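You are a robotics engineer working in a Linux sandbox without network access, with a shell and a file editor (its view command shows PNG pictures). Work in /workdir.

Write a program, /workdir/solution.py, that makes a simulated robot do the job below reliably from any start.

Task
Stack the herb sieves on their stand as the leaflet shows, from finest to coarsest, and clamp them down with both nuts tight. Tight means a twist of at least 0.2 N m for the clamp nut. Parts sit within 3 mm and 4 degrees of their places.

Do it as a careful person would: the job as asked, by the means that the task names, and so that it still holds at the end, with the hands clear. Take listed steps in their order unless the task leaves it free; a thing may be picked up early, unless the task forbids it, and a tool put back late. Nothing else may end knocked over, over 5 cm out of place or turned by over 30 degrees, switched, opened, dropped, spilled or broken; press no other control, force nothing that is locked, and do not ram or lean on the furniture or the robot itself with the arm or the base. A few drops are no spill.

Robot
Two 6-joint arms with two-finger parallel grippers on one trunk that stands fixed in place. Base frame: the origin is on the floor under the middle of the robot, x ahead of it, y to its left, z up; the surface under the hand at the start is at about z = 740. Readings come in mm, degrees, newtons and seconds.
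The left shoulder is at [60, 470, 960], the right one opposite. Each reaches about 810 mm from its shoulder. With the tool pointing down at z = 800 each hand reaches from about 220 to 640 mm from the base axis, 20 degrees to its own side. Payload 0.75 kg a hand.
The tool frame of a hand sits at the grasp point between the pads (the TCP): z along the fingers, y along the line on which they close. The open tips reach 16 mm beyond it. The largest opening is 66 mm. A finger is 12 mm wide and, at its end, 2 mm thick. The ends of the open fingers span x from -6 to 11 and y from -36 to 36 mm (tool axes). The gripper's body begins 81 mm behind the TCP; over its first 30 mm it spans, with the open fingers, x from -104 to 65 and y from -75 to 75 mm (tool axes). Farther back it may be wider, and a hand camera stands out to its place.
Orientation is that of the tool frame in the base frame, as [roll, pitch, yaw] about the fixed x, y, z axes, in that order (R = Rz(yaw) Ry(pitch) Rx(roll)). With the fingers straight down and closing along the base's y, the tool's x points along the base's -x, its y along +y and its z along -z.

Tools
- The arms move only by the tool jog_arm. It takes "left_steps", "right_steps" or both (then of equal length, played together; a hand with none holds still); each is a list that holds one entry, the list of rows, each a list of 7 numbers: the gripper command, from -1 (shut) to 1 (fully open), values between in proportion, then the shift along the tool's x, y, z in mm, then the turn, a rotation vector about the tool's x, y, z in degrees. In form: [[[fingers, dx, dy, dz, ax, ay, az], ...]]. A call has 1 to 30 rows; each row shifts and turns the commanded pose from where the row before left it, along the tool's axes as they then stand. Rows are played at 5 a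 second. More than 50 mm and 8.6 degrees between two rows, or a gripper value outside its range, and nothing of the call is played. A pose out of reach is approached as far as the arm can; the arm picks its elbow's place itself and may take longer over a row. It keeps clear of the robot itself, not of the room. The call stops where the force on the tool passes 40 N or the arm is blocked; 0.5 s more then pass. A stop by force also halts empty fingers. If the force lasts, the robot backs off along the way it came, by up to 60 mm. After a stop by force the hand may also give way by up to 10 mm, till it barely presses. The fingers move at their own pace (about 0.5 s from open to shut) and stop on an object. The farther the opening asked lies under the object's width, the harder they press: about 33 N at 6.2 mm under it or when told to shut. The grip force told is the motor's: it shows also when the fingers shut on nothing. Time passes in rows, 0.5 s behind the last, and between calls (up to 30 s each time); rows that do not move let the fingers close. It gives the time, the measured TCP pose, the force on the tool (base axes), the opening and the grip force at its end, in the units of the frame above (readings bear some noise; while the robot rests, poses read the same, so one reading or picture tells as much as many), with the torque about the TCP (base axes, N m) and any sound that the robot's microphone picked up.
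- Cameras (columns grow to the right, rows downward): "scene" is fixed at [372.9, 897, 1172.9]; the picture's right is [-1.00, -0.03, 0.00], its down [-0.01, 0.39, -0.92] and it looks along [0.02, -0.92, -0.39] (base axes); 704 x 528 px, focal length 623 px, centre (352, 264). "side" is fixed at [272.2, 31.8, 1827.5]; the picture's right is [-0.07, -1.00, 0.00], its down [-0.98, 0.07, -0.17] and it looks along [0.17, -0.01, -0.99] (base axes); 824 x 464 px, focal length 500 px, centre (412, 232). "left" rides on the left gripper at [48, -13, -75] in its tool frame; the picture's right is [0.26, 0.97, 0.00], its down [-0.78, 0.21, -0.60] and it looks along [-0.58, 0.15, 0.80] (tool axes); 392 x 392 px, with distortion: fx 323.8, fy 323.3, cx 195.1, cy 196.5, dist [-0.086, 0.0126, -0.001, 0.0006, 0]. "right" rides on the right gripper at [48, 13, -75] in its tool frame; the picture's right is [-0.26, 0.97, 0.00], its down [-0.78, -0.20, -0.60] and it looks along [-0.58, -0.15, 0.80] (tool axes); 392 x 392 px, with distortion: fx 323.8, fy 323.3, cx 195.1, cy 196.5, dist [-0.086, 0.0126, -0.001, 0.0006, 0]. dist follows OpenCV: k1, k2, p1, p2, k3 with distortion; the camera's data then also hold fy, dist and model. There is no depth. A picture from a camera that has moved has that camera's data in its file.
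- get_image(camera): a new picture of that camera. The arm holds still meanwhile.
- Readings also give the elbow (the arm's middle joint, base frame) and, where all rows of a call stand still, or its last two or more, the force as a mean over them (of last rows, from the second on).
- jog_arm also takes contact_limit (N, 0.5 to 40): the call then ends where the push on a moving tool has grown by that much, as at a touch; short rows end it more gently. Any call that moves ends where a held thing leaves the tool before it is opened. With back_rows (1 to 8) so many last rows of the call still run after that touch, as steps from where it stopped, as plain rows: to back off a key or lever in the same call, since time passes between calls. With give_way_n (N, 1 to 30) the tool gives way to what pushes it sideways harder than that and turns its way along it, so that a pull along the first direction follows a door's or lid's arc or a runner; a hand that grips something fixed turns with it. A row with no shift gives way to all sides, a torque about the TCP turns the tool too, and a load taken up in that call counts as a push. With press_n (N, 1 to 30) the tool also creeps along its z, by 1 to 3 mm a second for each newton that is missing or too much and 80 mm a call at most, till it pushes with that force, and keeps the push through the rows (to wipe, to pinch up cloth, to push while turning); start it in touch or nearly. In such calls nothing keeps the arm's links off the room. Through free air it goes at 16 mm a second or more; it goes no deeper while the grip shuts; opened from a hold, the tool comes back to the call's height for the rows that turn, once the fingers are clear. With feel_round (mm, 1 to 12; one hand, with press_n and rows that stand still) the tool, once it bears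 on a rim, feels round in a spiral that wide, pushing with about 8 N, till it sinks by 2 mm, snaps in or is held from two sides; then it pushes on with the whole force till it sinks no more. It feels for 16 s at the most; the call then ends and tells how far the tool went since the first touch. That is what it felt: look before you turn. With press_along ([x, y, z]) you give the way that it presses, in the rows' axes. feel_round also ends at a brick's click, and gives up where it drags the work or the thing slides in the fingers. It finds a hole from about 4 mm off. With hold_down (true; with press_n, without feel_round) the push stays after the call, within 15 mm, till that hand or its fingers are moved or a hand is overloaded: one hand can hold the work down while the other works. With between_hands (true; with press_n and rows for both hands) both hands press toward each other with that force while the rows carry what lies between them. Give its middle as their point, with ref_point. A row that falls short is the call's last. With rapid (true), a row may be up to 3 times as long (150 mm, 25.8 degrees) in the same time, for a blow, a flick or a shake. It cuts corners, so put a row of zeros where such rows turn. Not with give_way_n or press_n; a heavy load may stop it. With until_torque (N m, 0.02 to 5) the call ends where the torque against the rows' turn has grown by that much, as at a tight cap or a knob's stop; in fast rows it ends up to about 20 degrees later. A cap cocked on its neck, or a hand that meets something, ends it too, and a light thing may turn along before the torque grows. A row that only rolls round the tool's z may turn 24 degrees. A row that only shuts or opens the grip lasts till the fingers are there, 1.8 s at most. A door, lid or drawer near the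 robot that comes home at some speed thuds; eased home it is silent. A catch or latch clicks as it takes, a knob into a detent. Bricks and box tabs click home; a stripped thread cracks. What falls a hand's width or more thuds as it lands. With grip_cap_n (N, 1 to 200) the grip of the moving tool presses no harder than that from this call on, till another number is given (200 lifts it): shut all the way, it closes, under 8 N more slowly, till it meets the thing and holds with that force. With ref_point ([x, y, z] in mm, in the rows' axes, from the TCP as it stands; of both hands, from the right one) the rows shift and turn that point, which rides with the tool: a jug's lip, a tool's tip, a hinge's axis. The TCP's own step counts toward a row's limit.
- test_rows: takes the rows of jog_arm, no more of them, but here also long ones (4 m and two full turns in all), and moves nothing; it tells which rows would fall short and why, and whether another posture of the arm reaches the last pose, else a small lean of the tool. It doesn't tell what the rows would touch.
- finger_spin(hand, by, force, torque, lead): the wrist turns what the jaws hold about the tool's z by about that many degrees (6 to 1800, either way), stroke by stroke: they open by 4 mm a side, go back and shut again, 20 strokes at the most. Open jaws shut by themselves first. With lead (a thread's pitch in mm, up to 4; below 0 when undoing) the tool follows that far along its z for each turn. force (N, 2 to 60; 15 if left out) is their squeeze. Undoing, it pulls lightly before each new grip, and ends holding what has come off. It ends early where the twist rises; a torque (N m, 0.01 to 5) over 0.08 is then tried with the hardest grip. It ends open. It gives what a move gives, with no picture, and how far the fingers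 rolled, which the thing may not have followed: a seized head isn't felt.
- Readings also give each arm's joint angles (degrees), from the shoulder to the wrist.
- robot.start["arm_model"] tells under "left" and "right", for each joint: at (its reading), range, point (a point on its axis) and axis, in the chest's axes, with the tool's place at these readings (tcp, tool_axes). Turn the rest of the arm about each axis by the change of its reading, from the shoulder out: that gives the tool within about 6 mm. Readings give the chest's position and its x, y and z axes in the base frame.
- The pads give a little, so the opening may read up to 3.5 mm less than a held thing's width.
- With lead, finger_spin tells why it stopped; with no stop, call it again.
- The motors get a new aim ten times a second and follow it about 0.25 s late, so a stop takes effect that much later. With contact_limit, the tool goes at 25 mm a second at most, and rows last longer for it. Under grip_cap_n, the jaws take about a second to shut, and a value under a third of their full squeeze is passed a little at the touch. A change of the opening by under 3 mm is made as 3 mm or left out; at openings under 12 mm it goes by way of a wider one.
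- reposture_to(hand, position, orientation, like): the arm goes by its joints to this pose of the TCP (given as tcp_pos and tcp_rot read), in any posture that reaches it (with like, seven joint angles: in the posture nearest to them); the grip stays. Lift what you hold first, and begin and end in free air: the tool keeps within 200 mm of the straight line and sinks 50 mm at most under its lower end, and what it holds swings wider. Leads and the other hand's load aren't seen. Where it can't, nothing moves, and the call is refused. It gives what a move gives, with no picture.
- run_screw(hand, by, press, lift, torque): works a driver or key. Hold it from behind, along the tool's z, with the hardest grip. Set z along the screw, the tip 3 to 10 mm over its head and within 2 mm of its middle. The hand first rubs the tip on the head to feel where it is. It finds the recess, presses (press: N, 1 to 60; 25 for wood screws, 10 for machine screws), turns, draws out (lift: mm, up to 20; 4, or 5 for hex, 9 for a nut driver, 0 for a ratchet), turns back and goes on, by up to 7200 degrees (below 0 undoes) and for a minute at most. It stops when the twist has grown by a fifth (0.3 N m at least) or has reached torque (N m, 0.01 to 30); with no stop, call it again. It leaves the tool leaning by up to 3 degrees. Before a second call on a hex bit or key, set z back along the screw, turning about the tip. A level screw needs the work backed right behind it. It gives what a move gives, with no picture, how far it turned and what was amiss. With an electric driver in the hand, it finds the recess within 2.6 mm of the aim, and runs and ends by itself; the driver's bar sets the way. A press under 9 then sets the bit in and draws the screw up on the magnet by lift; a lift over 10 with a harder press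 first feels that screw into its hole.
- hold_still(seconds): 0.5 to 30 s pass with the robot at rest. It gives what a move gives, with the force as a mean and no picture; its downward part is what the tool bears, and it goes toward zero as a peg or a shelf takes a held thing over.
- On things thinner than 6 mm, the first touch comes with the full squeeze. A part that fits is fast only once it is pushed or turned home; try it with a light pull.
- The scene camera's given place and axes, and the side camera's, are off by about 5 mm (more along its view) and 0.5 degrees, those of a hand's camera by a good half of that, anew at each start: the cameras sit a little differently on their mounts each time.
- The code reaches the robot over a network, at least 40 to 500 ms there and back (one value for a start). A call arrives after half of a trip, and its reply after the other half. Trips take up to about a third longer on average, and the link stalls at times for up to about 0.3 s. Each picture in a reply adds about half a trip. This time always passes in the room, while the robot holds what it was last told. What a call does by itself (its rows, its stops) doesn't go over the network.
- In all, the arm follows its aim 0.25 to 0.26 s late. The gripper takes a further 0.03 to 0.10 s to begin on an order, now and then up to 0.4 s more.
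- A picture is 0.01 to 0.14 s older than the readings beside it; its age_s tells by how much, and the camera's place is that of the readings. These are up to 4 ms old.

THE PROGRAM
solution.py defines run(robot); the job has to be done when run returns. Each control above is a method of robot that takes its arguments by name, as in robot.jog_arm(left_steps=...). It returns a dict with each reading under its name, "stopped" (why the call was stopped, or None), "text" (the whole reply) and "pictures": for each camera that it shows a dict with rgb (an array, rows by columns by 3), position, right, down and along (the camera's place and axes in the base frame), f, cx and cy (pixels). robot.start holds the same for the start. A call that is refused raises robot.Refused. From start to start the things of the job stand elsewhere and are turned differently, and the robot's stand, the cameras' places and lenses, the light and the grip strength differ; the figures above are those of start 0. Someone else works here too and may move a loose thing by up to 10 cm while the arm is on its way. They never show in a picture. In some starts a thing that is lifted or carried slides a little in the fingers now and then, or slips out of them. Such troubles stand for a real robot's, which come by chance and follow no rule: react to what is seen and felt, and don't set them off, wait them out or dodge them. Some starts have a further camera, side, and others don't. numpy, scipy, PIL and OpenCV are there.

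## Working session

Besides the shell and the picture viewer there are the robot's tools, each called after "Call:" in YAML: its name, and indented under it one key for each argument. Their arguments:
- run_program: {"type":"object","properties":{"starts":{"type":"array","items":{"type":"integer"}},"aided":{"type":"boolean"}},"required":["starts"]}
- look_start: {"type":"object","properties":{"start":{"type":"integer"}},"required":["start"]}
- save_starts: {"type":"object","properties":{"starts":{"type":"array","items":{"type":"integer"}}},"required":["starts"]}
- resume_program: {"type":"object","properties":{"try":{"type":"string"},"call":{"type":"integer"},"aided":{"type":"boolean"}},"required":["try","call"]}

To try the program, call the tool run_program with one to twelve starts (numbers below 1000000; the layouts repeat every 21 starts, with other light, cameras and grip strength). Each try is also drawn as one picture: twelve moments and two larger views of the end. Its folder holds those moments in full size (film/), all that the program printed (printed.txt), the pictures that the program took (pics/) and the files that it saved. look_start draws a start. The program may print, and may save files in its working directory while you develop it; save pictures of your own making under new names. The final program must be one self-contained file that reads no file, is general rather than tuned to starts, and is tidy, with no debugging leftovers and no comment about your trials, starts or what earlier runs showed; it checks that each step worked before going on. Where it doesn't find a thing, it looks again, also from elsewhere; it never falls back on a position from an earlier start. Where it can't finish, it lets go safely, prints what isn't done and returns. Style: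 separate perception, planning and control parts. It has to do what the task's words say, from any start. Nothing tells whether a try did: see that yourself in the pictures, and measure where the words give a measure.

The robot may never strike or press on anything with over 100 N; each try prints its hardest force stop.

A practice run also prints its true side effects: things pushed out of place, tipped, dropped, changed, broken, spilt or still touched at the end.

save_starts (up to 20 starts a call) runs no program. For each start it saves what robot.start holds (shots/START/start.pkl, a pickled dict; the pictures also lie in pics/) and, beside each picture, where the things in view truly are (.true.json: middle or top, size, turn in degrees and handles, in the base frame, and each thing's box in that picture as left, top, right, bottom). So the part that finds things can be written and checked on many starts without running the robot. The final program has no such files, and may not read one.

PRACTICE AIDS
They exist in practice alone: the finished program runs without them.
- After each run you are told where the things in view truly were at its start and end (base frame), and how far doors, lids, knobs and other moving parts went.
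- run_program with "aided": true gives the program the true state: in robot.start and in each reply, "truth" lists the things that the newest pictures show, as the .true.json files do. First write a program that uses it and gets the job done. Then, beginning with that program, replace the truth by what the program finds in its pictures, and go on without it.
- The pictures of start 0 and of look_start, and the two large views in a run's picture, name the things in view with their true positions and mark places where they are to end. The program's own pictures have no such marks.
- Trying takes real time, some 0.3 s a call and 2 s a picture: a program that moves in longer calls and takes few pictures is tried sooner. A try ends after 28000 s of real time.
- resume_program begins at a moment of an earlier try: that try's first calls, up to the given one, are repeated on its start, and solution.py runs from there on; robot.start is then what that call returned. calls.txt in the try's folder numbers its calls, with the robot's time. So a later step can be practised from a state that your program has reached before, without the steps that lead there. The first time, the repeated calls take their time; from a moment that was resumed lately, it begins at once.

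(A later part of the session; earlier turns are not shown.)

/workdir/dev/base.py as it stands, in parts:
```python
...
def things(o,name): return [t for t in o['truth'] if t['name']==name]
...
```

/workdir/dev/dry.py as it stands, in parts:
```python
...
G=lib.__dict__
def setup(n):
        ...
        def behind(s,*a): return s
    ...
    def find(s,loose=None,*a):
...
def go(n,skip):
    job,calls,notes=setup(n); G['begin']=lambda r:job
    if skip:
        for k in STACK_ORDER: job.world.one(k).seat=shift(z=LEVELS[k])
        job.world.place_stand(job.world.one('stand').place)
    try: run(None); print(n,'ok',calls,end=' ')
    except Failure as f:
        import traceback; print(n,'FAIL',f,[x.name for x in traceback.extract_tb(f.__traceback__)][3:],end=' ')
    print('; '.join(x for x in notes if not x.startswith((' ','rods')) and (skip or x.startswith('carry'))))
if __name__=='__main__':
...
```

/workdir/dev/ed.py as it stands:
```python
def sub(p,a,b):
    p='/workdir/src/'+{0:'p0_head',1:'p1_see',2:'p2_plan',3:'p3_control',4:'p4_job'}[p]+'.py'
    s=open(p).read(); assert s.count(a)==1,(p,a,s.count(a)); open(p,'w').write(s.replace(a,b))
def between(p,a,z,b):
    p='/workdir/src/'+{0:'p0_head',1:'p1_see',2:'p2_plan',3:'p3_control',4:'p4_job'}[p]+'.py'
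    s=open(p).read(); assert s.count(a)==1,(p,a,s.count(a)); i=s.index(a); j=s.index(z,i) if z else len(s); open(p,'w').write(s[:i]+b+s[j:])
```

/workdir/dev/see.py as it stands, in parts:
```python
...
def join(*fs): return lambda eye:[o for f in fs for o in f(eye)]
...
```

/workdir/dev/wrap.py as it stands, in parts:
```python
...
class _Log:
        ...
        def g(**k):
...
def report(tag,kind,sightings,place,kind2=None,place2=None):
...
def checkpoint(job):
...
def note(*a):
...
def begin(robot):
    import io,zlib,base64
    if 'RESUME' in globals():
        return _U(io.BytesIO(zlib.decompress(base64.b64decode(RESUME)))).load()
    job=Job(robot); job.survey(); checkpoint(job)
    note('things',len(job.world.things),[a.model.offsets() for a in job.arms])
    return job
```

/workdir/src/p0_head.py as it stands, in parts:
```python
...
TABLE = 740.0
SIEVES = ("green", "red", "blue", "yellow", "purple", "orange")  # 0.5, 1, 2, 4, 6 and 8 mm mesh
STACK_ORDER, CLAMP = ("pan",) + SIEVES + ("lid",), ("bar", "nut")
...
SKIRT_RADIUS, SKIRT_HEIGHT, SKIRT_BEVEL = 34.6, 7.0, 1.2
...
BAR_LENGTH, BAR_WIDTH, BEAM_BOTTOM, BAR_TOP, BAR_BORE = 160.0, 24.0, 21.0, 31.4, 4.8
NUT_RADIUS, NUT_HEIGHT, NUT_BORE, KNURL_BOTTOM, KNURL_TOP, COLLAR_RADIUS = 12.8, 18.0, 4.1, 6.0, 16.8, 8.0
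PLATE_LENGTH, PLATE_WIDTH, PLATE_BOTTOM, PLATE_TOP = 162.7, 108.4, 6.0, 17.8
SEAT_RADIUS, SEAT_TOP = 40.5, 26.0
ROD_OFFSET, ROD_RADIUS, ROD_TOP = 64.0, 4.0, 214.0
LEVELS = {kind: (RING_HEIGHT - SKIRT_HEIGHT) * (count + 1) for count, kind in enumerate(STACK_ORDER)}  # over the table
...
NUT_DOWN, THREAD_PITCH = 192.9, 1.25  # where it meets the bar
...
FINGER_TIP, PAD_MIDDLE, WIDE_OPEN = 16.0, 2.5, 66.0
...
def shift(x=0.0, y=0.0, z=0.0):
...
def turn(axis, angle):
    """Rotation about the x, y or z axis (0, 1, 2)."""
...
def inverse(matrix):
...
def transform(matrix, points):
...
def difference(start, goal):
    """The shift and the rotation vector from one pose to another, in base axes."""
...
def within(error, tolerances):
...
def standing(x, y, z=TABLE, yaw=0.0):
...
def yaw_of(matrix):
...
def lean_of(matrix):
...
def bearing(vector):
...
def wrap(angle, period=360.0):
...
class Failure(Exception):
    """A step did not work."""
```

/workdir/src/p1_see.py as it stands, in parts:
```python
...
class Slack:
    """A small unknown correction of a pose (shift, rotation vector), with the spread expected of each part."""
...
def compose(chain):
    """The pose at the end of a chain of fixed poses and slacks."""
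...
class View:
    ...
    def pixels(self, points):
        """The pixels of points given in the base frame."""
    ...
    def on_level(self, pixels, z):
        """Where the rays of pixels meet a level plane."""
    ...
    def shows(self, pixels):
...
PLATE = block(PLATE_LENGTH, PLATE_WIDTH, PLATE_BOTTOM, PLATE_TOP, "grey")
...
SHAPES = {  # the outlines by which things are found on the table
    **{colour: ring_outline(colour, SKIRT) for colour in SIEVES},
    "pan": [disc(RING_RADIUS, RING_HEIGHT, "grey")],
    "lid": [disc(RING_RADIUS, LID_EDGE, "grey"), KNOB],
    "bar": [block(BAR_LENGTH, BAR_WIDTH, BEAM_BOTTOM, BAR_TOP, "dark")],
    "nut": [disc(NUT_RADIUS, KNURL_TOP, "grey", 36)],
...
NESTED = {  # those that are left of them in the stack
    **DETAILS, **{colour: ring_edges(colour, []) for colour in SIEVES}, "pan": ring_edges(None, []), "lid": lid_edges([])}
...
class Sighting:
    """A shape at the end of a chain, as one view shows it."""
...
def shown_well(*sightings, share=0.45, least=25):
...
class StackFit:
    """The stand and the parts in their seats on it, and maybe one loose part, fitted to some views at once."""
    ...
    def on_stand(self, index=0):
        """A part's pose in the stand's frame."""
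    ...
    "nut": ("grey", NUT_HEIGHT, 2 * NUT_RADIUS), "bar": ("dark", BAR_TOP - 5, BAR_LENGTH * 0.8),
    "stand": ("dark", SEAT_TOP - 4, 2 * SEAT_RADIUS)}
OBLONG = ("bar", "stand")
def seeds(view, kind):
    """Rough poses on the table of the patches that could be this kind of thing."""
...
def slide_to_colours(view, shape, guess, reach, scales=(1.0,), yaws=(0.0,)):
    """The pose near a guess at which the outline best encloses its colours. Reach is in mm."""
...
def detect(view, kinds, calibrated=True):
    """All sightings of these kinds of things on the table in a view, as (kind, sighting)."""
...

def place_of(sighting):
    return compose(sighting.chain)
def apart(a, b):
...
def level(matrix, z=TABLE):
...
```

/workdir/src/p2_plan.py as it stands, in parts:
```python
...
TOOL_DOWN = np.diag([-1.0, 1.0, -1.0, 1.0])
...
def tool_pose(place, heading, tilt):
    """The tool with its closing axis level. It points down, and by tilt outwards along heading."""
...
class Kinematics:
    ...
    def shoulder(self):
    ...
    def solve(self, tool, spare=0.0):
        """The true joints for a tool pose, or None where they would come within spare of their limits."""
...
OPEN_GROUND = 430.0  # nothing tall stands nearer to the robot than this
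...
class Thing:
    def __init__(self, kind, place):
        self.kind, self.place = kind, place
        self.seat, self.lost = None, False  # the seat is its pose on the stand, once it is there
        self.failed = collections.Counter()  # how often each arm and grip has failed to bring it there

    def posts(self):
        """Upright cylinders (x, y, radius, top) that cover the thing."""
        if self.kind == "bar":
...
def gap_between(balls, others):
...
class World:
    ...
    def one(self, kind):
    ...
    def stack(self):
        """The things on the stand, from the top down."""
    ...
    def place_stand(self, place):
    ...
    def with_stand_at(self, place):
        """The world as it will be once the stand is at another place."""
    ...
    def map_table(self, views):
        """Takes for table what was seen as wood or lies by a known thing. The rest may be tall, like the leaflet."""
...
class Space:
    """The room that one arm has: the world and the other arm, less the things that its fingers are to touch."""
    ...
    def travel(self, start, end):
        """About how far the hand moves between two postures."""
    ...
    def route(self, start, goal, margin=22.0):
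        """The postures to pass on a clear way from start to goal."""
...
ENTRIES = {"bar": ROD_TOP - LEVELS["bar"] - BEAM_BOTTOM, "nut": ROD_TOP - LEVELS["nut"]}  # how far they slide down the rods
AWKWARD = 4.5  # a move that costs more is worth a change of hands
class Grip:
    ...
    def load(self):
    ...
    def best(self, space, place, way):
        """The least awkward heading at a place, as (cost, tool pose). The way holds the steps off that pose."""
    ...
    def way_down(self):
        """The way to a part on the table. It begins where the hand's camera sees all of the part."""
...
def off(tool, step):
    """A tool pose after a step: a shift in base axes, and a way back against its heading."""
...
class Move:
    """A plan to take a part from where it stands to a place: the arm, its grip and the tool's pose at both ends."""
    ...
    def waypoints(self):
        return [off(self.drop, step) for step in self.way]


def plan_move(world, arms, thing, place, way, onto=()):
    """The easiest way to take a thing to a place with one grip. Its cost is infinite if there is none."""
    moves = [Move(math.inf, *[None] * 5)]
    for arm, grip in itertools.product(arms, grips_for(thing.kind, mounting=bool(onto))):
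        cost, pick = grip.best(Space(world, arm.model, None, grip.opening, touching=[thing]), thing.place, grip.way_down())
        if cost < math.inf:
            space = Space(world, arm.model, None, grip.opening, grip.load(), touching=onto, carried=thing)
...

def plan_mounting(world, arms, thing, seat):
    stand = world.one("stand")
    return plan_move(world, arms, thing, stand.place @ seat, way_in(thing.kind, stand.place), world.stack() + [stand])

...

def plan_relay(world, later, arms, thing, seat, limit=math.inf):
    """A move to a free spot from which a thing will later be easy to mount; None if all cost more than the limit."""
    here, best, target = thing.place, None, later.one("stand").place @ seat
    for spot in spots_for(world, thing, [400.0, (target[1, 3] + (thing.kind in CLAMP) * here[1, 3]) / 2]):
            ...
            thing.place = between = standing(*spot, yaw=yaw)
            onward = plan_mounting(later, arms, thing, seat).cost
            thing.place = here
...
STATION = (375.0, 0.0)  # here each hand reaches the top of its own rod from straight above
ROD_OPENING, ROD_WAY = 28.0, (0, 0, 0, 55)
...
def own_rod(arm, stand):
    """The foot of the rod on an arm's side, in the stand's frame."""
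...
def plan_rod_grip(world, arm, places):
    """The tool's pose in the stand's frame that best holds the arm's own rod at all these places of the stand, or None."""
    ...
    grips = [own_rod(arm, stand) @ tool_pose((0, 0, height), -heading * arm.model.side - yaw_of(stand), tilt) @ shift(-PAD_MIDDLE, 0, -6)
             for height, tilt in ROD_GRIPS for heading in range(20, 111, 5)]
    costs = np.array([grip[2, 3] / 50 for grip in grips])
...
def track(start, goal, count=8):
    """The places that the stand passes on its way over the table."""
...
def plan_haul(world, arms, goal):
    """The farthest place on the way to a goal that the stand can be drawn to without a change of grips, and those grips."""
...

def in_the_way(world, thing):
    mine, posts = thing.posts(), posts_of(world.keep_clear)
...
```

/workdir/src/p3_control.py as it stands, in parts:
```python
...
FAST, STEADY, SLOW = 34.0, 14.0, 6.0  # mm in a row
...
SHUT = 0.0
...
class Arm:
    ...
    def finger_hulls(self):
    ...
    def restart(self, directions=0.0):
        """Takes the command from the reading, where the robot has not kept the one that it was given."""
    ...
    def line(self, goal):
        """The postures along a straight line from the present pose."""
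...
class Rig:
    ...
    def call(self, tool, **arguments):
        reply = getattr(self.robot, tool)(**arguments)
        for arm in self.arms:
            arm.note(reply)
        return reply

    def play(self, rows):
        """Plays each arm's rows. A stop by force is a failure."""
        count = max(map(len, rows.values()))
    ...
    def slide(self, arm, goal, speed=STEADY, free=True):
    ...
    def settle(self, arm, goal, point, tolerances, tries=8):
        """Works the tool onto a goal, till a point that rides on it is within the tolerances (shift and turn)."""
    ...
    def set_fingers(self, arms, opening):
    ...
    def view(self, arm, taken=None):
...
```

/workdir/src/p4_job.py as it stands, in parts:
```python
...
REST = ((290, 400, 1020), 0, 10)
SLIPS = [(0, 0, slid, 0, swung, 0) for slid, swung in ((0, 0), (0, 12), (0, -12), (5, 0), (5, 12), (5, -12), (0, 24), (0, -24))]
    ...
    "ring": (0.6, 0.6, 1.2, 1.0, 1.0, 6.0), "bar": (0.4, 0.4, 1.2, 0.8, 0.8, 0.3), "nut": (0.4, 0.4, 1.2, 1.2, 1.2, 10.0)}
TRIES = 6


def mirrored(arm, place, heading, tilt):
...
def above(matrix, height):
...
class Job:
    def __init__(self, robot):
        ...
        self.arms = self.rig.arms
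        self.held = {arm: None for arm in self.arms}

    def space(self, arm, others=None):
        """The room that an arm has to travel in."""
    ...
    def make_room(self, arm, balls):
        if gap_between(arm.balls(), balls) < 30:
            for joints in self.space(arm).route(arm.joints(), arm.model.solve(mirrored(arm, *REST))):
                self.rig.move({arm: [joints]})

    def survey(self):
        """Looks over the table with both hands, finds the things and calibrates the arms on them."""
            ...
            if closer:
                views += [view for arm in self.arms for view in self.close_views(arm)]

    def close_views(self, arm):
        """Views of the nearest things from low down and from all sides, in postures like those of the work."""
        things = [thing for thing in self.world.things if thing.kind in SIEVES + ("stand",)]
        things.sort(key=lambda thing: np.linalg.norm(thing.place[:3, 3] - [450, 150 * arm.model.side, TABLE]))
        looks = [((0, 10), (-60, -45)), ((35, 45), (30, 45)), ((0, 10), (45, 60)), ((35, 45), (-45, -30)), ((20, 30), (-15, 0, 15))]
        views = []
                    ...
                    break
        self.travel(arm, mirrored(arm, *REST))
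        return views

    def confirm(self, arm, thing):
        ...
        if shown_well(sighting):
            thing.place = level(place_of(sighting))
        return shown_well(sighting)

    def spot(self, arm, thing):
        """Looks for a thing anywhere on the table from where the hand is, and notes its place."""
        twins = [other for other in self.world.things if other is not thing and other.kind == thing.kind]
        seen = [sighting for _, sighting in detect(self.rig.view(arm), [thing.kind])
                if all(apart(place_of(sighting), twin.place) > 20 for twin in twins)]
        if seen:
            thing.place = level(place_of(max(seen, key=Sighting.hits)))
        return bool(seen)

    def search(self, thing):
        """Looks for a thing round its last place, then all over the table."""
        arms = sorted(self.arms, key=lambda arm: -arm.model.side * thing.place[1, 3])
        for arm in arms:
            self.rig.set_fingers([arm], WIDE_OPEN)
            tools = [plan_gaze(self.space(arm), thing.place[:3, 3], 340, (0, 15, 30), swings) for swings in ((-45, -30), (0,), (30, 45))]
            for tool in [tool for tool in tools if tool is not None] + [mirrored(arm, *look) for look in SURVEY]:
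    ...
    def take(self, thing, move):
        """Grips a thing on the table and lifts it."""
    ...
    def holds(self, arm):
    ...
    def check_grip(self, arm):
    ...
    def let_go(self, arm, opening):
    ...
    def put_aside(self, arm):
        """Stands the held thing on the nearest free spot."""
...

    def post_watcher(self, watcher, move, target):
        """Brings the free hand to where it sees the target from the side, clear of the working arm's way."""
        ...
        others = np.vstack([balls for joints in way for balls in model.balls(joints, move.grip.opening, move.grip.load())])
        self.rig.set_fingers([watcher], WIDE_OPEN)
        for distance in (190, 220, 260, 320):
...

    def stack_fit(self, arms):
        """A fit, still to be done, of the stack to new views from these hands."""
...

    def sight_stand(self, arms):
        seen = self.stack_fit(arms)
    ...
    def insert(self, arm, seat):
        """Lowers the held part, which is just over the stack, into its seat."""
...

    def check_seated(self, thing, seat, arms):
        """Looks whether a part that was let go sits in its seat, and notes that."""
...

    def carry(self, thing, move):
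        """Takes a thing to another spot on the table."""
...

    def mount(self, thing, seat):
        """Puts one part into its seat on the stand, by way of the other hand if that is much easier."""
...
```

```bash
cd /workdir/dev && python3 - <<'E'
from ed import *
sub(2,'range(20, 111, 5)','range(35, 111, 5)')
sub(2,'''        self.seat, self.lost = None, False  # the seat is its pose on the stand, once it is there
''','''        self.aim, self.seat, self.lost = None, None, False  # its pose on the stand: to be, and once it is there
''')
sub(2,'''    def posts(self):
        """Upright''','''    def on_table(self):
        return self.place[2, 3] < TABLE + SKIRT_HEIGHT

    def posts(self):
        """Upright''')
sub(2,'''        cost, pick = grip.best(Space(world, arm.model, None, grip.opening, touching=[thing]), thing.place, grip.way_down())
''','''        cost, pick = grip.best(Space(world, arm.model, None, grip.opening, touching=under), thing.place, grip.way_down())
''')
sub(2,'''    moves = [Move(math.inf, *[None] * 5)]
''','''    moves, under = [Move(math.inf, *[None] * 5)], [thing] + ([] if thing.on_table() else world.stack() + [world.one("stand")])
''')
sub(2,'''def plan_mounting(world, arms, thing, seat):
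    stand = world.one("stand")
    return plan_move(world, arms, thing, stand.place @ seat,''','''def plan_mounting(world, arms, thing):
    stand = world.one("stand")
    return plan_move(world, arms, thing, stand.place @ thing.aim,''')
sub(2,'def plan_relay(world, later, arms, thing, seat, limit=math.inf):','def plan_relay(world, later, arms, thing, limit=math.inf):')
sub(2,'later.one("stand").place @ seat','later.one("stand").place @ thing.aim')
sub(2,'plan_mounting(later, arms, thing, seat)','plan_mounting(later, arms, thing)')
sub(2,'''def in_the_way(''','''def over_nut(place, heading, centre=0.0):
    """The tool's pose that takes a nut on its rod deep between the fingers, so far along the pads."""
    return tool_pose(transform(place, (0, 0, FINGER_TIP + 2.5)), heading, 0) @ shift(-centre)


def in_the_way(''')

# perception of the loaded stand
sub(1,'''    "stand": ("dark", SEAT_TOP - 4, 2 * SEAT_RADIUS)}''','''    "stand": ("dark", SEAT_TOP - 4, 2 * SEAT_RADIUS), "plate": ("grey", PLATE_TOP, PLATE_LENGTH)}''')
sub(1,'''def place_of(sighting):''','''def find_stack(view, seats):
    """The pose of the stand, wherever a view shows it with these parts in their seats, or None."""
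    for guess in seeds(view, "plate"):
        for reach, yaws in ((70, np.arange(0, 180, 7.5)), (15, (-4, -2, 0, 2, 4))):
            guess = standing(*view.on_level(view.pixels(transform(guess, (0, 0, PLATE_TOP))), TABLE + PLATE_TOP)[0, :2], yaw=yaw_of(guess))
            guess = slide_to_colours(view, [PLATE], guess, reach, yaws=yaws)
        seen = StackFit([view], level(guess), seats)
        if seen.find():
            return compose(seen.stand)
    return None


def place_of(sighting):''')

# the job
sub(4,'''TRIES = 6
''','''SEATED = np.array((2.8, 2.8, 1.8, 2.2, 2.2, 90.0))
NUT_OPENING, STROKE = 50.0, 300.0
TIGHT, TIGHT_ENOUGH = 0.34, 0.29  # N m as the wrist reads it, of which its own friction makes some 0.05
TRIES = 6
''')
sub(4,'''        self.held = {arm: None for arm in self.arms}
''','''        self.held = {arm: None for arm in self.arms}
        self.home = None  # where the stand stood before it was drawn near
''')
sub(4,'''        if gap_between(arm.balls(), balls) < 30:
            for joints in self.space(arm).route(arm.joints(), arm.model.solve(mirrored(arm, *REST))):
                self.rig.move({arm: [joints]})
''','''        on_a_rod = arm.asked_opening == SHUT and not self.held[arm]
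        if gap_between(arm.balls(), balls) < 30 and not on_a_rod:
            self.rest(arm)

    def rest(self, arm):
        for joints in self.space(arm).route(arm.joints(), arm.model.solve(mirrored(arm, *REST))):
            self.rig.move({arm: [joints]})
''')
sub(4,'''                views += [view for arm in self.arms for view in self.close_views(arm)]
''','''                views += [view for arm in self.arms for view in self.close_views(arm)]
        for kind in (collections.Counter([*SHAPES, "nut"]) - collections.Counter(t.kind for t in self.world.things)).elements():
            thing = Thing(kind, standing(OPEN_GROUND, 0))
            self.search(thing)
            self.world.things.append(thing)
            self.world.map_table(views)
''')
sub(4,'''        self.travel(arm, mirrored(arm, *REST))
        return views''','''        self.rest(arm)
        return views''')
sub(4,'''            thing.place = level(place_of(sighting))
        return shown_well(sighting)''','''            thing.place = level(place_of(sighting)) if thing.on_table() else place_of(sighting)
        return shown_well(sighting)''')
between(4,'    def spot(self','    def search(','''    def spot(self, arm, thing):
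        """Looks for a thing anywhere on the table from where the hand is, and notes its place."""
        if thing.kind == "stand" and self.world.stack():
            place = find_stack(self.rig.view(arm), self.seats())
            if place is not None:
                self.world.place_stand(place @ turn(2, 180 * round((yaw_of(thing.place) - yaw_of(place)) / 180)))
            return place is not None
        twins = [other for other in self.world.things if other is not thing and other.kind == thing.kind]
        seen = [sighting for _, sighting in detect(self.rig.view(arm), [thing.kind])
                if all(apart(place_of(sighting), twin.place) > 20 for twin in twins)]
        if seen:
            thing.place = level(place_of(max(seen, key=Sighting.hits)))
        return bool(seen)

''')
between(4,'    def stack_fit(self','    def sight_stand(','''    def seats(self, without=None):
        return [(thing.kind, thing.seat) for thing in self.world.stack() if thing is not without]

    def watch_stack(self, height):
        """Brings both hands to where they see the stack at a height over the table."""
        target = transform(self.world.one("stand").place, (0, 0, height))
        for arm in self.arms:
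            self.post_watcher(arm, target, np.array([[target[0] - back, target[1] - 90 * arm.model.side, target[2] + back, 70] for back in (100, 200)]))

    def stack_fit(self, arms, without=None):
        """A fit, still to be done, of the stack to new views from these hands."""
        views = [self.rig.view(arm) for arm in arms]
        views = [view.behind(*self.rig.other(arm).finger_hulls()) for arm, view in zip(arms, views)]
        return StackFit(views, self.world.one("stand").place, self.seats(without))

''')
between(4,'    def post_watcher(','        self.rig.set_fingers([watcher]','''    def post_watcher(self, watcher, target, others):
        """Brings a free hand to where it sees a target from the side, clear of the balls that the other arm will fill."""
''')
between(4,'    def check_seated(','    def carry(','''    def sight_part(self, thing, seat, arms, slack):
        """Fits the stack, with a part that lies near a seat on it, to new views. Gives the fit, or None."""
        seen = self.stack_fit(arms, without=thing)
        good = seen.find((thing.kind, NESTED[thing.kind], seen.stand + [seat, slack]), slack, SLIPS[:1])
        report("seated", thing.kind, seen.sightings, seen.place(), "stand", compose(seen.stand))
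        if good:
            self.world.place_stand(compose(seen.stand))
        return seen if good else None

    def spot_on_stack(self, thing, arms):
        """Looks for a part that was let go over its seat. Notes where it lies, and whether it sits right."""
        for loose in (1, 2.5):
            seen = self.sight_part(thing, thing.aim, arms, Slack(*np.array((2, 2, 2.5, 2.5, 2.5, thing.kind == "bar")) * loose))
            if seen:
                thing.place = seen.place()
                thing.seat = thing.aim if within(difference(thing.aim, seen.on_stand()), SEATED) else None
                return True
        return False

''')
between(4,'    def mount(self',None,'''    def mount(self, thing):
        """Puts one part into its seat on the stand, by way of the other hand if that is much easier."""
        if thing.seat is not None:
            return
        move = plan_mounting(self.world, self.arms, thing)
        relay = move.cost > AWKWARD and plan_relay(self.world, self.world, self.arms, thing, move.cost - 1)
        if relay:
            self.carry(thing, relay)
            move = plan_mounting(self.world, self.arms, thing)
        if move.cost == math.inf:
            raise Failure(f"no hand can bring the {thing.kind} to its place")
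        note(thing.kind, move.arm.name, move.grip.tilt, move.grip.side)
        arm, watcher = move.arm, self.rig.other(move.arm)
        self.take(thing, move)
        way = [arm.model.solve(tool) for tool in move.waypoints()]
        target = transform(self.world.one("stand").place @ thing.aim, (0, 0, 12 + ENTRIES["bar"] * (thing.kind == "bar")))
        self.post_watcher(watcher, target, move.balls())
        self.sight_stand([watcher])
        self.travel(arm, move.waypoints()[-1])
        self.check_grip(arm)
        thing.failed[arm.name, move.grip.tilt, move.grip.side] += 1
        self.rig.move({arm: way[-2::-1]}, STEADY)
        self.insert(arm, thing.aim)
        self.let_go(arm, move.grip.opening - 6)
        thing.place = self.world.one("stand").place @ thing.aim
        thing.lost = not self.spot_on_stack(thing, [arm, watcher])
        self.rig.move({arm: way[1:]}, STEADY)
        if thing.seat is None:
            raise Failure(f"the {thing.kind} does not sit right")

    def stack_part(self, kind):
        thing = self.world.one(kind)
        thing.aim = shift(z=LEVELS[kind])
        self.mount(thing)

    # -----------------------------------------------------------------------------------------
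    # The job: moving the stand
    # -----------------------------------------------------------------------------------------

    @contextlib.contextmanager
    def rods_held(self, grips):
        """Keeps each of these hands shut on its own rod. Grips are tool poses in the stand's frame."""
        stand = self.world.one("stand")
        self.rig.set_fingers(list(grips), ROD_OPENING)
        for arm, grip in grips.items():
            self.travel(arm, off(stand.place @ grip, ROD_WAY))
        self.sight_stand(list(grips))
        try:
            for arm, grip in grips.items():
                self.rig.slide(arm, stand.place @ grip, SLOW)
                self.rig.settle(arm, stand.place @ grip, np.eye(4), (1.0, 1.0, 2, 1.5, 1.5, 1.5), 4)
            self.rig.set_fingers(list(grips), SHUT)
            if not all(ROD_RADIUS < arm.opening < 3 * ROD_RADIUS for arm in grips):
                raise Failure("a hand missed its rod")
            yield
        finally:
            self.rig.set_fingers(list(grips), ROD_OPENING)
            self.rig.move({arm: arm.line(off(arm.tool(), ROD_WAY)) for arm in grips}, SLOW)

    def haul(self, goal):
        """Draws the stand over the table with a hand on each rod."""
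        stand = self.world.one("stand")
        for _ in range(5):
            if within(difference(stand.place, goal), np.array((10, 10, 1, 1, 1, 8))):
                return
            place, grips = plan_haul(self.world, self.arms, goal)
            note("haul", place[:2, 3], [(g[2, 3].round(), round(lean_of(g @ TOOL_DOWN))) for g in grips.values()])
            with self.rods_held(grips):
                grips = {arm: inverse(stand.place) @ arm.tool() for arm in self.arms}
                try:
                    self.rig.move({arm: arm.line(above(place @ grips[arm], 2)) for arm in self.arms}, SLOW, free=False)
                finally:
                    self.world.place_stand(stand_between(grips, stand.place))
            self.sight_stand(self.arms)
        raise Failure("the stand does not follow the hands")

    def nuts(self):
        """For each arm the nut that goes onto the rod on its side."""
        nuts = sorted((thing for thing in self.world.things if thing.kind == "nut"), key=lambda nut: -nut.place[1, 3])
        if nuts[0].aim is None:
            for arm, nut in zip(self.arms, nuts):
                nut.aim = above(own_rod(arm, self.world.one("stand").place), LEVELS["nut"])
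        return {arm: max(nuts, key=lambda nut: nut.aim[0, 3] * own_rod(arm, self.world.one("stand").place)[0, 3]) for arm in self.arms}

    def bring_near(self):
        """Clears the way and draws the stand to where the hands reach over its rods."""
        stand, bar = self.world.one("stand"), self.world.one("bar")
        station = standing(*STATION, yaw=90 * np.sign(stand.place[1, 0]))
        self.home = stand.place if self.home is None else self.home
        self.world.keep_clear = [Thing("stand", place) for place in track(stand.place, station)]
        for thing in self.world.things:
            if thing.kind in CLAMP and apart(thing.place, station) < 2.5 * BAR_LENGTH:
                self.search(thing)
        bar.aim = shift(z=LEVELS["bar"])
        for thing in [*self.nuts().values(), bar]:
            if in_the_way(self.world, thing):
                move = plan_relay(self.world, self.world.with_stand_at(station), self.arms, thing)
                if not move:
                    raise Failure(f"the {thing.kind} cannot be moved out of the way")
                self.carry(thing, move)
        self.haul(station)

    def put_back(self):
        self.haul(self.home)

    # -----------------------------------------------------------------------------------------
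    # The job: the nuts
    # -----------------------------------------------------------------------------------------

    def mount_nut(self, arm):
        self.mount(self.nuts()[arm])

    def grip_nut(self, arm, nut, spin, centre):
        """Turns the open hand back to a spin of its wrist and shuts it on a nut. Gives the level at which the nut shows."""
        self.rig.set_fingers([arm], NUT_OPENING)
        self.rig.roll(arm, spin - arm.read_joints[5], 23)
        seen = self.sight_part(nut, nut.seat, [arm, self.rig.other(arm)], Slack(0.3, 0.3, 2, 0.5, 0.5, 0))
        if not seen:
            raise Failure("a nut does not show on its rod")
        tool = over_nut(seen.place(), yaw_of(arm.tool() @ TOOL_DOWN), centre) @ inverse(compose(seen.views[0].hand)) @ arm.tool()
        if np.linalg.norm(difference(arm.tool(), tool)) > 4:
            self.rig.slide(arm, tool, SLOW)
        self.rig.settle(arm, tool, np.eye(4), (0.5, 0.5, 0.8, 1, 1, 10), 5)
        self.rig.set_fingers([arm], SHUT)
        if abs(arm.opening - 2 * NUT_RADIUS) > 3:
            raise Failure("a hand missed its nut")
        return seen.on_stand()[2, 3]

    def run_down(self, arm, nut):
        """Spins a nut down its thread in long strokes, till it is about to meet the bar."""
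        for _ in range(14):
            if nut.seat[2, 3] < NUT_DOWN + 0.1:
                return
            height = max(nut.seat[2, 3], self.grip_nut(arm, nut, -STROKE / 2, 0.0) - 3.5)
            start = arm.read_joints[5]
            twist = self.rig.roll(arm, min(STROKE, (height - NUT_DOWN) / THREAD_PITCH * 360), 20, until_torque=0.22)
            height -= (arm.read_joints[5] - start) / 360 * THREAD_PITCH
            note("  run", round(height, 1), twist)
            nut.seat[2, 3] = NUT_DOWN if twist is None and height < NUT_DOWN + 2 else height
        raise Failure("a nut does not run down its thread")

    def tighten(self, arm, nut):
        """Turns a nut on in small steps, till the wrist feels enough twist. Takes a new grip where the pads slip."""
        for regrips in range(10):
            if self.grip_nut(arm, nut, -60, PAD_MIDDLE) > NUT_DOWN + 4:
                nut.seat[2, 3] += 3
                raise Failure("a nut is not down on the bar")
            start, most = arm.tool() @ shift(PAD_MIDDLE), 0.0
            for _ in range(10):
                twist = self.rig.roll(arm, 12, 6, PAD_MIDDLE)
                note("  twist", twist, arm.opening, apart(arm.tool() @ shift(PAD_MIDDLE), start))
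                if twist is None:
                    break
                if twist >= (TIGHT if regrips < 6 else TIGHT_ENOUGH):
                    return
                if twist < most - 0.1 or apart(arm.tool() @ shift(PAD_MIDDLE), start) > 2.5:
                    break
                most = max(most, twist)
        raise Failure("a nut does not come tight")

    def screw(self, arm, tight):
        """Runs a nut down, and tightens it if asked, while the other hand holds the stand still."""
        nut, other = self.nuts()[arm], self.rig.other(arm)
        grip = plan_rod_grip(self.world, other, [self.world.one("stand").place])
        if grip is None:
            raise Failure("no hand can hold the stand still")
        with self.rods_held({other: grip}):
            self.rig.set_fingers([arm], NUT_OPENING)
            self.travel(arm, above(over_nut(nut.place, bearing(nut.place[:3, 3] - arm.model.shoulder()) + STROKE / 2), 30))
            try:
                self.run_down(arm, nut)
                if tight:
                    self.tighten(arm, nut)
            finally:
                self.rig.set_fingers([arm], NUT_OPENING)
                self.rig.slide(arm, above(arm.tool(), 40))

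    # -----------------------------------------------------------------------------------------
    # The job: its steps, and going on after a mishap
    # -----------------------------------------------------------------------------------------

    def inspect(self):
        """Looks whether every part is still in its seat."""
        self.watch_stack(LEVELS["orange"])
        seen = self.stack_fit(self.arms)
        good = seen.find()
        report("end", "stand", seen.sightings, compose(seen.stand))
        note("end", [difference(seat, seen.on_stand(index)).round(1).tolist() for index, (_, seat) in enumerate(self.seats())])
        if not good or not all(within(difference(seat, seen.on_stand(index)), SEATED) for index, (_, seat) in enumerate(self.seats())):
            raise Failure("the stack does not look right")

    def clear_hands(self):
        for arm in self.arms:
            self.rest(arm)

    def steps(self):
        """The job's steps, each as its name, what does it and that one's arguments."""
        left, right = self.arms
        return [("find the parts", self.survey),
                *((f"stack the {kind}" + " sieve" * (kind in SIEVES), self.stack_part, kind) for kind in STACK_ORDER),
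                ("draw the stand near", self.bring_near), ("fit the bar", self.stack_part, "bar"),
                ("fit the left nut", self.mount_nut, left), ("fit the right nut", self.mount_nut, right),
                ("run the left nut down", self.screw, left, False),  # before the other is tightened, or the bar would tilt
                ("tighten the right nut", self.screw, right, True), ("tighten the left nut", self.screw, left, True),
                ("put the stand back", self.put_back), ("check the stack", self.inspect), ("take the hands away", self.clear_hands)]

    def free_hands(self):
        """Sets down what the hands still hold, and marks as lost what has slipped out of them."""
        for arm in self.arms:
            if self.held[arm] and self.holds(arm):
                thing, _ = self.held[arm]
                self.rig.slide(arm, above(arm.tool(), 16 + ENTRIES.get(thing.kind, 0)), SLOW)
                self.put_aside(arm)
            elif self.held[arm]:
                thing, grip = self.held[arm]
                thing.place, thing.lost, self.held[arm] = level(arm.tool() @ inverse(grip.tool)), True, None
                self.rig.set_fingers([arm], grip.opening)

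    def recover(self):
        """Frees both hands and finds again what was lost."""
        self.free_hands()
        for thing in self.world.things:
            if thing.lost:
                if thing.aim is not None and apart(thing.place, self.world.one("stand").place) < 100:
                    self.watch_stack(thing.aim[2, 3] + 12)
                    thing.lost = not self.spot_on_stack(thing, self.arms)
                if thing.lost:
                    self.search(thing)
                thing.lost = False

    def persist(self, step, *arguments):
        """Does a step, and after a mishap tidies up and tries it again."""
        for left in range(TRIES, 0, -1):
            try:
                self.recover()
                return step(*arguments)
            except Failure as failure:
                note("  !", failure)
                if left == 1:
                    raise

    def give_up(self):
        for step in (self.free_hands, self.clear_hands):
            with contextlib.suppress(Failure):
                step()


def run(robot):
    job = begin(robot)
    steps = job.steps()
    for count, (_, *step) in enumerate(steps):
        if count < job.done: continue
        try:
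            job.persist(*step)
        except Failure as failure:
            job.give_up()
            print(f"Stopped because {failure}. Not done: {', '.join(name for name, *_ in steps[count:])}.")
            return
        job.done = count + 1; checkpoint(job)
    print("The sieves are stacked and clamped.")
''')
sub(4,'''                thing.seat = thing.aim if within''','''                thing.seat = thing.aim.copy() if within''')
sub(2,'''        return [off(self.drop, step) for step in self.way]
''','''        return [off(self.drop, step) for step in self.way]

    def balls(self):
        """The room that the arm takes up at the drop and on its way there."""
        model, postures = self.arm.model, [self.arm.model.solve(tool) for tool in [self.drop] + self.waypoints()]
        return np.vstack([balls for joints in postures for balls in model.balls(joints, self.grip.opening, self.grip.load())])
''')
sub(2,'''def over_nut(''','''def stand_between(grips, before):
    """Where the stand is, judged by the hands that hold its rods with these grips."""
    left, right = (transform(arm.tool() @ inverse(grip) @ own_rod(arm, before), (0, 0, grip[2, 3])) for arm, grip in grips.items())
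    return standing(*(left + right)[:2] / 2, yaw=yaw_of(before) + wrap(bearing(left - right) - yaw_of(before), 180))


def over_nut(''')
sub(3,'''        reply = getattr(self.robot, tool)(**arguments)
''','''        try:
            reply = getattr(self.robot, tool)(**arguments)
        except self.robot.Refused as refusal:
            for arm in self.arms:
                arm.restart()
            raise Failure(f"a call was refused: {refusal}") from refusal
''')
s=open('wrap.py').read()
s=s[:s.index("    job=Job(robot); job.survey()")]+"    job=Job(robot); job.done=0\n    return job\n"
open('wrap.py','w').write(s)
s=open('dry.py').read()
s=s.replace("""    job,calls,notes=setup(n); G['begin']=lambda r:job
    if skip:
""","""    job,calls,notes=setup(n); G['begin']=lambda r:job; job.done=1; job.search=lambda t:None; job.give_up=lambda:notes.append('FAIL')
    job.rig.robot.Refused=KeyboardInterrupt
    def roll(arm,angle,*a,**k):
        job._w=25; job.rig.step({arm:[arm.joints()+[0,0,0,0,0,angle]]}); return .4
    job.rig.roll=roll
    rh=job.rods_held
    def rods_held(g): job._w=8; return rh(g)
    job.rods_held=rods_held
    if skip:
        job.done=9
""").replace("""    try: run(None); print(n,'ok',calls,end=' ')
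    except Failure as f:
        import traceback; print(n,'FAIL',f,[x.name for x in traceback.extract_tb(f.__traceback__)][3:],end=' ')
""","""    G['print']=lambda s:s.startswith('Stop') and notes.append('FAIL '+s[:130])
    run(None); print(n,calls,end=' ')
""").replace("(' ','rods')) and (skip or x.startswith('carry'))","(' ','rods','end')) and (skip or x.startswith(('carry','FAIL')))")
open('dry.py','w').write(s)
E
(python3 dry.py end 0 5 6 13 2 4 8 10 12 14 16 20 > /tmp/d1 2>&1 &  python3 dry.py end 17 18 1 3 7 9 11 15 19 > /tmp/d2 2>&1; wait); cat /tmp/d1 /tmp/d2 | sed 's/np.float64//g'
```

```text
0 [222, 1492] carry bar left 0 [400. 190.]; haul [375.   0.] [((91.0), 50), ((91.0), 50)]; bar left 20 0; nut left 0 0; nut right 0 0; haul [570. -20.] [((91.0), 50), ((91.0), 50)]
5 [34, 293] carry nut left 10 [462.  89.]; haul [411. -42.] [((111.0), 50), ((91.0), 50)]; haul [375.   0.] [((91.0), 50), ((91.0), 50)]; FAIL; FAIL Stopped because no hand can bring the bar to its place. Not done: fit the bar, fit the left nut, fit the right nut, run the left n
6 [44, 358] carry bar right 10 [ 340. -258.]; haul [375.   0.] [((111.0), 50), ((91.0), 50)]; bar right 10 0; carry nut left 46 [501. 144.]; FAIL; FAIL Stopped because there is no clear way for the arm. Not done: fit the left nut, fit the right nut, run the left nut down, tighten t
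13 [2, 25] FAIL; FAIL Stopped because the bar cannot be moved out of the way. Not done: draw the stand near, fit the bar, fit the left nut, fit the righ
2 [65, 498] carry bar right 41 [ 547. -130.]; haul [375.   0.] [((91.0), 50), ((91.0), 50)]; bar right 20 0; nut left 0 0; FAIL; FAIL Stopped because no hand can bring the nut to its place. Not done: fit the right nut, run the left nut down, tighten the right nut,
4 [224, 1512] carry bar right 0 [ 400. -190.]; haul [375.   0.] [((91.0), 50), ((91.0), 50)]; bar right 20 0; nut left 0 0; nut right 0 0; haul [570.  30.] [((91.0), 50), ((91.0), 50)]
8 [248, 1640] carry nut left 0 [400. 120.]; carry bar right 20 [ 330. -198.]; haul [375.   0.] [((91.0), 50), ((91.0), 50)]; bar right 10 0; carry nut left 41 [431. 163.]; nut left 0 0; nut right 0 0; haul [520. -70.] [((91.0), 50), ((91.0), 50)]
10 [248, 1637] carry nut left 0 [400. 120.]; carry bar right 0 [ 370. -210.]; haul [375.   0.] [((91.0), 50), ((91.0), 50)]; bar right 10 0; carry nut left 41 [431. 163.]; nut left 0 0; nut right 0 0; haul [570. -70.] [((91.0), 50), ((91.0), 50)]
12 [47, 412] haul [375.   0.] [((91.0), 50), ((91.0), 50)]; bar left 10 0; nut left 0 0; FAIL; FAIL Stopped because no hand can bring the nut to its place. Not done: fit the right nut, run the left nut down, tighten the right nut,
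14 [222, 1503] carry bar left 20 [380. 188.]; haul [375.   0.] [((91.0), 50), ((91.0), 50)]; bar left 20 0; nut left 0 0; nut right 0 0; haul [570. -20.] [((91.0), 50), ((91.0), 50)]
16 [207, 1422] haul [375.   0.] [((91.0), 50), ((91.0), 50)]; bar left 41 0; nut left 0 0; nut right 0 0; haul [520.  30.] [((91.0), 50), ((91.0), 50)]
20 [255, 1702] carry nut left 0 [400. 130.]; carry bar left 28 [489. 220.]; haul [375.   0.] [((91.0), 50), ((91.0), 50)]; bar left 20 0; carry nut left 10 [451. 138.]; nut left 0 0; nut right 0 0; haul [570.  30.] [((91.0), 50), ((91.0), 50)]
17 [2, 28] FAIL; FAIL Stopped because the bar cannot be moved out of the way. Not done: draw the stand near, fit the bar, fit the left nut, fit the righ
18 [224, 1526] haul [375.   0.] [((91.0), 50), ((111.0), 50)]; bar left 20 0; nut left 0 0; carry nut right 20 [ 451. -128.]; nut right 0 0; haul [620.  30.] [((91.0), 50), ((111.0), 50)]
1 [223, 1507] carry bar right 0 [ 400. -200.]; haul [375.   0.] [((91.0), 50), ((91.0), 50)]; bar right 20 0; nut left 0 0; nut right 0 0; haul [570. -20.] [((91.0), 50), ((91.0), 50)]
3 [223, 1507] carry bar right 20 [ 499. -191.]; haul [375.   0.] [((91.0), 50), ((91.0), 50)]; bar right 20 0; nut left 0 0; nut right 0 0; haul [520.  30.] [((91.0), 50), ((91.0), 50)]
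7 [221, 1481] carry bar right 0 [ 400. -190.]; haul [375.   0.] [((91.0), 50), ((91.0), 50)]; bar right 20 0; nut left 0 0; nut right 0 0; haul [520.  30.] [((91.0), 50), ((91.0), 50)]
9 [228, 1543] carry nut right 0 [ 480. -120.]; haul [375.   0.] [((91.0), 50), ((91.0), 50)]; bar right 20 0; nut left 0 0; nut right 0 0; haul [520.  30.] [((91.0), 50), ((91.0), 50)]
11 [222, 1510] carry bar left 10 [380. 198.]; haul [375.   0.] [((91.0), 50), ((91.0), 50)]; bar left 20 0; nut left 0 0; nut right 0 0; haul [520.  30.] [((91.0), 50), ((91.0), 50)]
15 [225, 1528] haul [375.   0.] [((91.0), 50), ((91.0), 50)]; bar left 10 0; carry nut left 35 [381. 151.]; nut left 0 0; nut right 0 0; haul [520.  80.] [((91.0), 50), ((91.0), 50)]
19 [223, 1511] carry bar right 0 [ 400. -190.]; haul [375.   0.] [((91.0), 50), ((91.0), 50)]; bar right 20 0; nut left 0 0; nut right 0 0; haul [520.  30.] [((91.0), 50), ((91.0), 50)]
```

```bash
cd /workdir && ls src dev && wc -l src/* && cat src/p0_head.py
```

```text
dev:
a1.py
a2.py
a3.py
a4.py
a5.py
base.py
build.sh
cam.py
data.py
dry.py
e1.py
e2.py
e3.py
e4.py
e5.py
e6.py
ed.py
f1.py
g1.py
h1.py
lib.py
mock.py
mont.py
n1.py
n2.py
n3.py
n4.py
replay.py
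resume.sh
rl.py
see.py
t1.py
t2.py
t3.py
t4.py
t5.py
t6.py
truth.py
wrap.py
x1.py
x2.py
x3.py
x4.py
x5.py
z1.py
z2.py
z3.py
z4.py
z5.py
z6.py
z7.py
z8.py

src:
p0_head.py
p1_see.py
p2_plan.py
p3_control.py
p4_job.py
   126 src/p0_head.py
   653 src/p1_see.py
   553 src/p2_plan.py
   239 src/p3_control.py
   591 src/p4_job.py
  2162 total
"""Stack the herb sieves on their stand, finest first, and clamp them with the bar and both nuts.

The file has four parts: perception (finds things and calibrates the arms with the hand cameras),
planning (grips and collision-free paths), control (moves the soft arms) and the job itself.
Lengths are in mm and angles in degrees. Poses are 4x4 matrices in the base frame.
"""
import collections
import contextlib
import copy
import heapq
import itertools
import math

import cv2
import numpy as np
from scipy import ndimage

# ---------------------------------------------------------------------------------------------
# The things of the job. A part's frame is at the middle of its underside, z up, x along it.
# ---------------------------------------------------------------------------------------------

TABLE = 740.0
SIEVES = ("green", "red", "blue", "yellow", "purple", "orange")  # 0.5, 1, 2, 4, 6 and 8 mm mesh
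STACK_ORDER, CLAMP = ("pan",) + SIEVES + ("lid",), ("bar", "nut")
RING_RADIUS, RING_BORE, RING_HEIGHT, RIM_BEVEL = 39.0, 36.5, 26.0, 0.7  # the pan and the sieves
SKIRT_RADIUS, SKIRT_HEIGHT, SKIRT_BEVEL = 34.6, 7.0, 1.2
LID_EDGE, LID_TOP, KNOB_RADIUS, KNOB_TOP = 9.4, 10.0, 10.3, 27.0
BAR_LENGTH, BAR_WIDTH, BEAM_BOTTOM, BAR_TOP, BAR_BORE = 160.0, 24.0, 21.0, 31.4, 4.8
NUT_RADIUS, NUT_HEIGHT, NUT_BORE, KNURL_BOTTOM, KNURL_TOP, COLLAR_RADIUS = 12.8, 18.0, 4.1, 6.0, 16.8, 8.0
PLATE_LENGTH, PLATE_WIDTH, PLATE_BOTTOM, PLATE_TOP = 162.7, 108.4, 6.0, 17.8
SEAT_RADIUS, SEAT_TOP = 40.5, 26.0
ROD_OFFSET, ROD_RADIUS, ROD_TOP = 64.0, 4.0, 214.0
LEVELS = {kind: (RING_HEIGHT - SKIRT_HEIGHT) * (count + 1) for count, kind in enumerate(STACK_ORDER)}  # over the table
LEVELS["bar"] = LEVELS["lid"] + LID_TOP
LEVELS["nut"] = 200.0  # where it meets the thread
NUT_DOWN, THREAD_PITCH = 192.9, 1.25  # where it meets the bar

# The robot
SHOULDER = np.array([60.0, 470.0, 0.0])  # the left one, from the chest
UPPER_ARM, FOREARM, HAND, ELBOW_SET = 305.9, 300.0, 199.7, 11.3
FINGER_TIP, PAD_MIDDLE, WIDE_OPEN = 16.0, 2.5, 66.0

# ---------------------------------------------------------------------------------------------
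# Geometry
# ---------------------------------------------------------------------------------------------


def pose(rotation=np.eye(3), place=(0, 0, 0)):
    matrix = np.eye(4)
    matrix[:3, :3], matrix[:3, 3] = rotation, place
    return matrix


def shift(x=0.0, y=0.0, z=0.0):
    return pose(place=(x, y, z))


def turn(axis, angle):
    """Rotation about the x, y or z axis (0, 1, 2)."""
    c, s = math.cos(math.radians(angle)), math.sin(math.radians(angle))
    i, j = (axis + 1) % 3, (axis + 2) % 3
    matrix = np.eye(4)
    matrix[i, i], matrix[i, j], matrix[j, i], matrix[j, j] = c, -s, s, c
    return matrix


def nudge(step):
    """The pose that a shift and a rotation vector make."""
    return pose(cv2.Rodrigues(np.radians(np.asarray(step[3:], float)))[0], step[:3])


def rotation_vector(matrix):
    axis = np.array([matrix[2, 1] - matrix[1, 2], matrix[0, 2] - matrix[2, 0], matrix[1, 0] - matrix[0, 1]]) / 2
    sine = np.linalg.norm(axis)
    return axis * math.degrees(math.atan2(sine, (np.trace(matrix[:3, :3]) - 1) / 2)) / max(sine, 1e-12)


def inverse(matrix):
    return pose(matrix[:3, :3].T, -matrix[:3, :3].T @ matrix[:3, 3])


def transform(matrix, points):
    return np.asarray(points, float) @ matrix[:3, :3].T + matrix[:3, 3]


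def difference(start, goal):
    """The shift and the rotation vector from one pose to another, in base axes."""
    return np.r_[goal[:3, 3] - start[:3, 3], rotation_vector(goal @ inverse(start))]


def within(error, tolerances):
    return np.linalg.norm(error[:2] / tolerances[:2]) < 1 and (np.abs(error) < tolerances).all()


def standing(x, y, z=TABLE, yaw=0.0):
    return shift(x, y, z) @ turn(2, yaw)


def yaw_of(matrix):
    return math.degrees(math.atan2(matrix[1, 0], matrix[0, 0]))


def lean_of(matrix):
    return math.degrees(math.acos(min(1.0, matrix[2, 2])))


def bearing(vector):
    return math.degrees(math.atan2(vector[1], vector[0]))


def wrap(angle, period=360.0):
    return (angle + period / 2) % period - period / 2


def unit(vectors):
    return vectors / (np.linalg.norm(vectors, axis=-1, keepdims=True) + 1e-12)


def ramp(value, zero, one):
    return np.clip((value - zero) / (one - zero), 0, 1)


class Failure(Exception):
    """A step did not work."""
```

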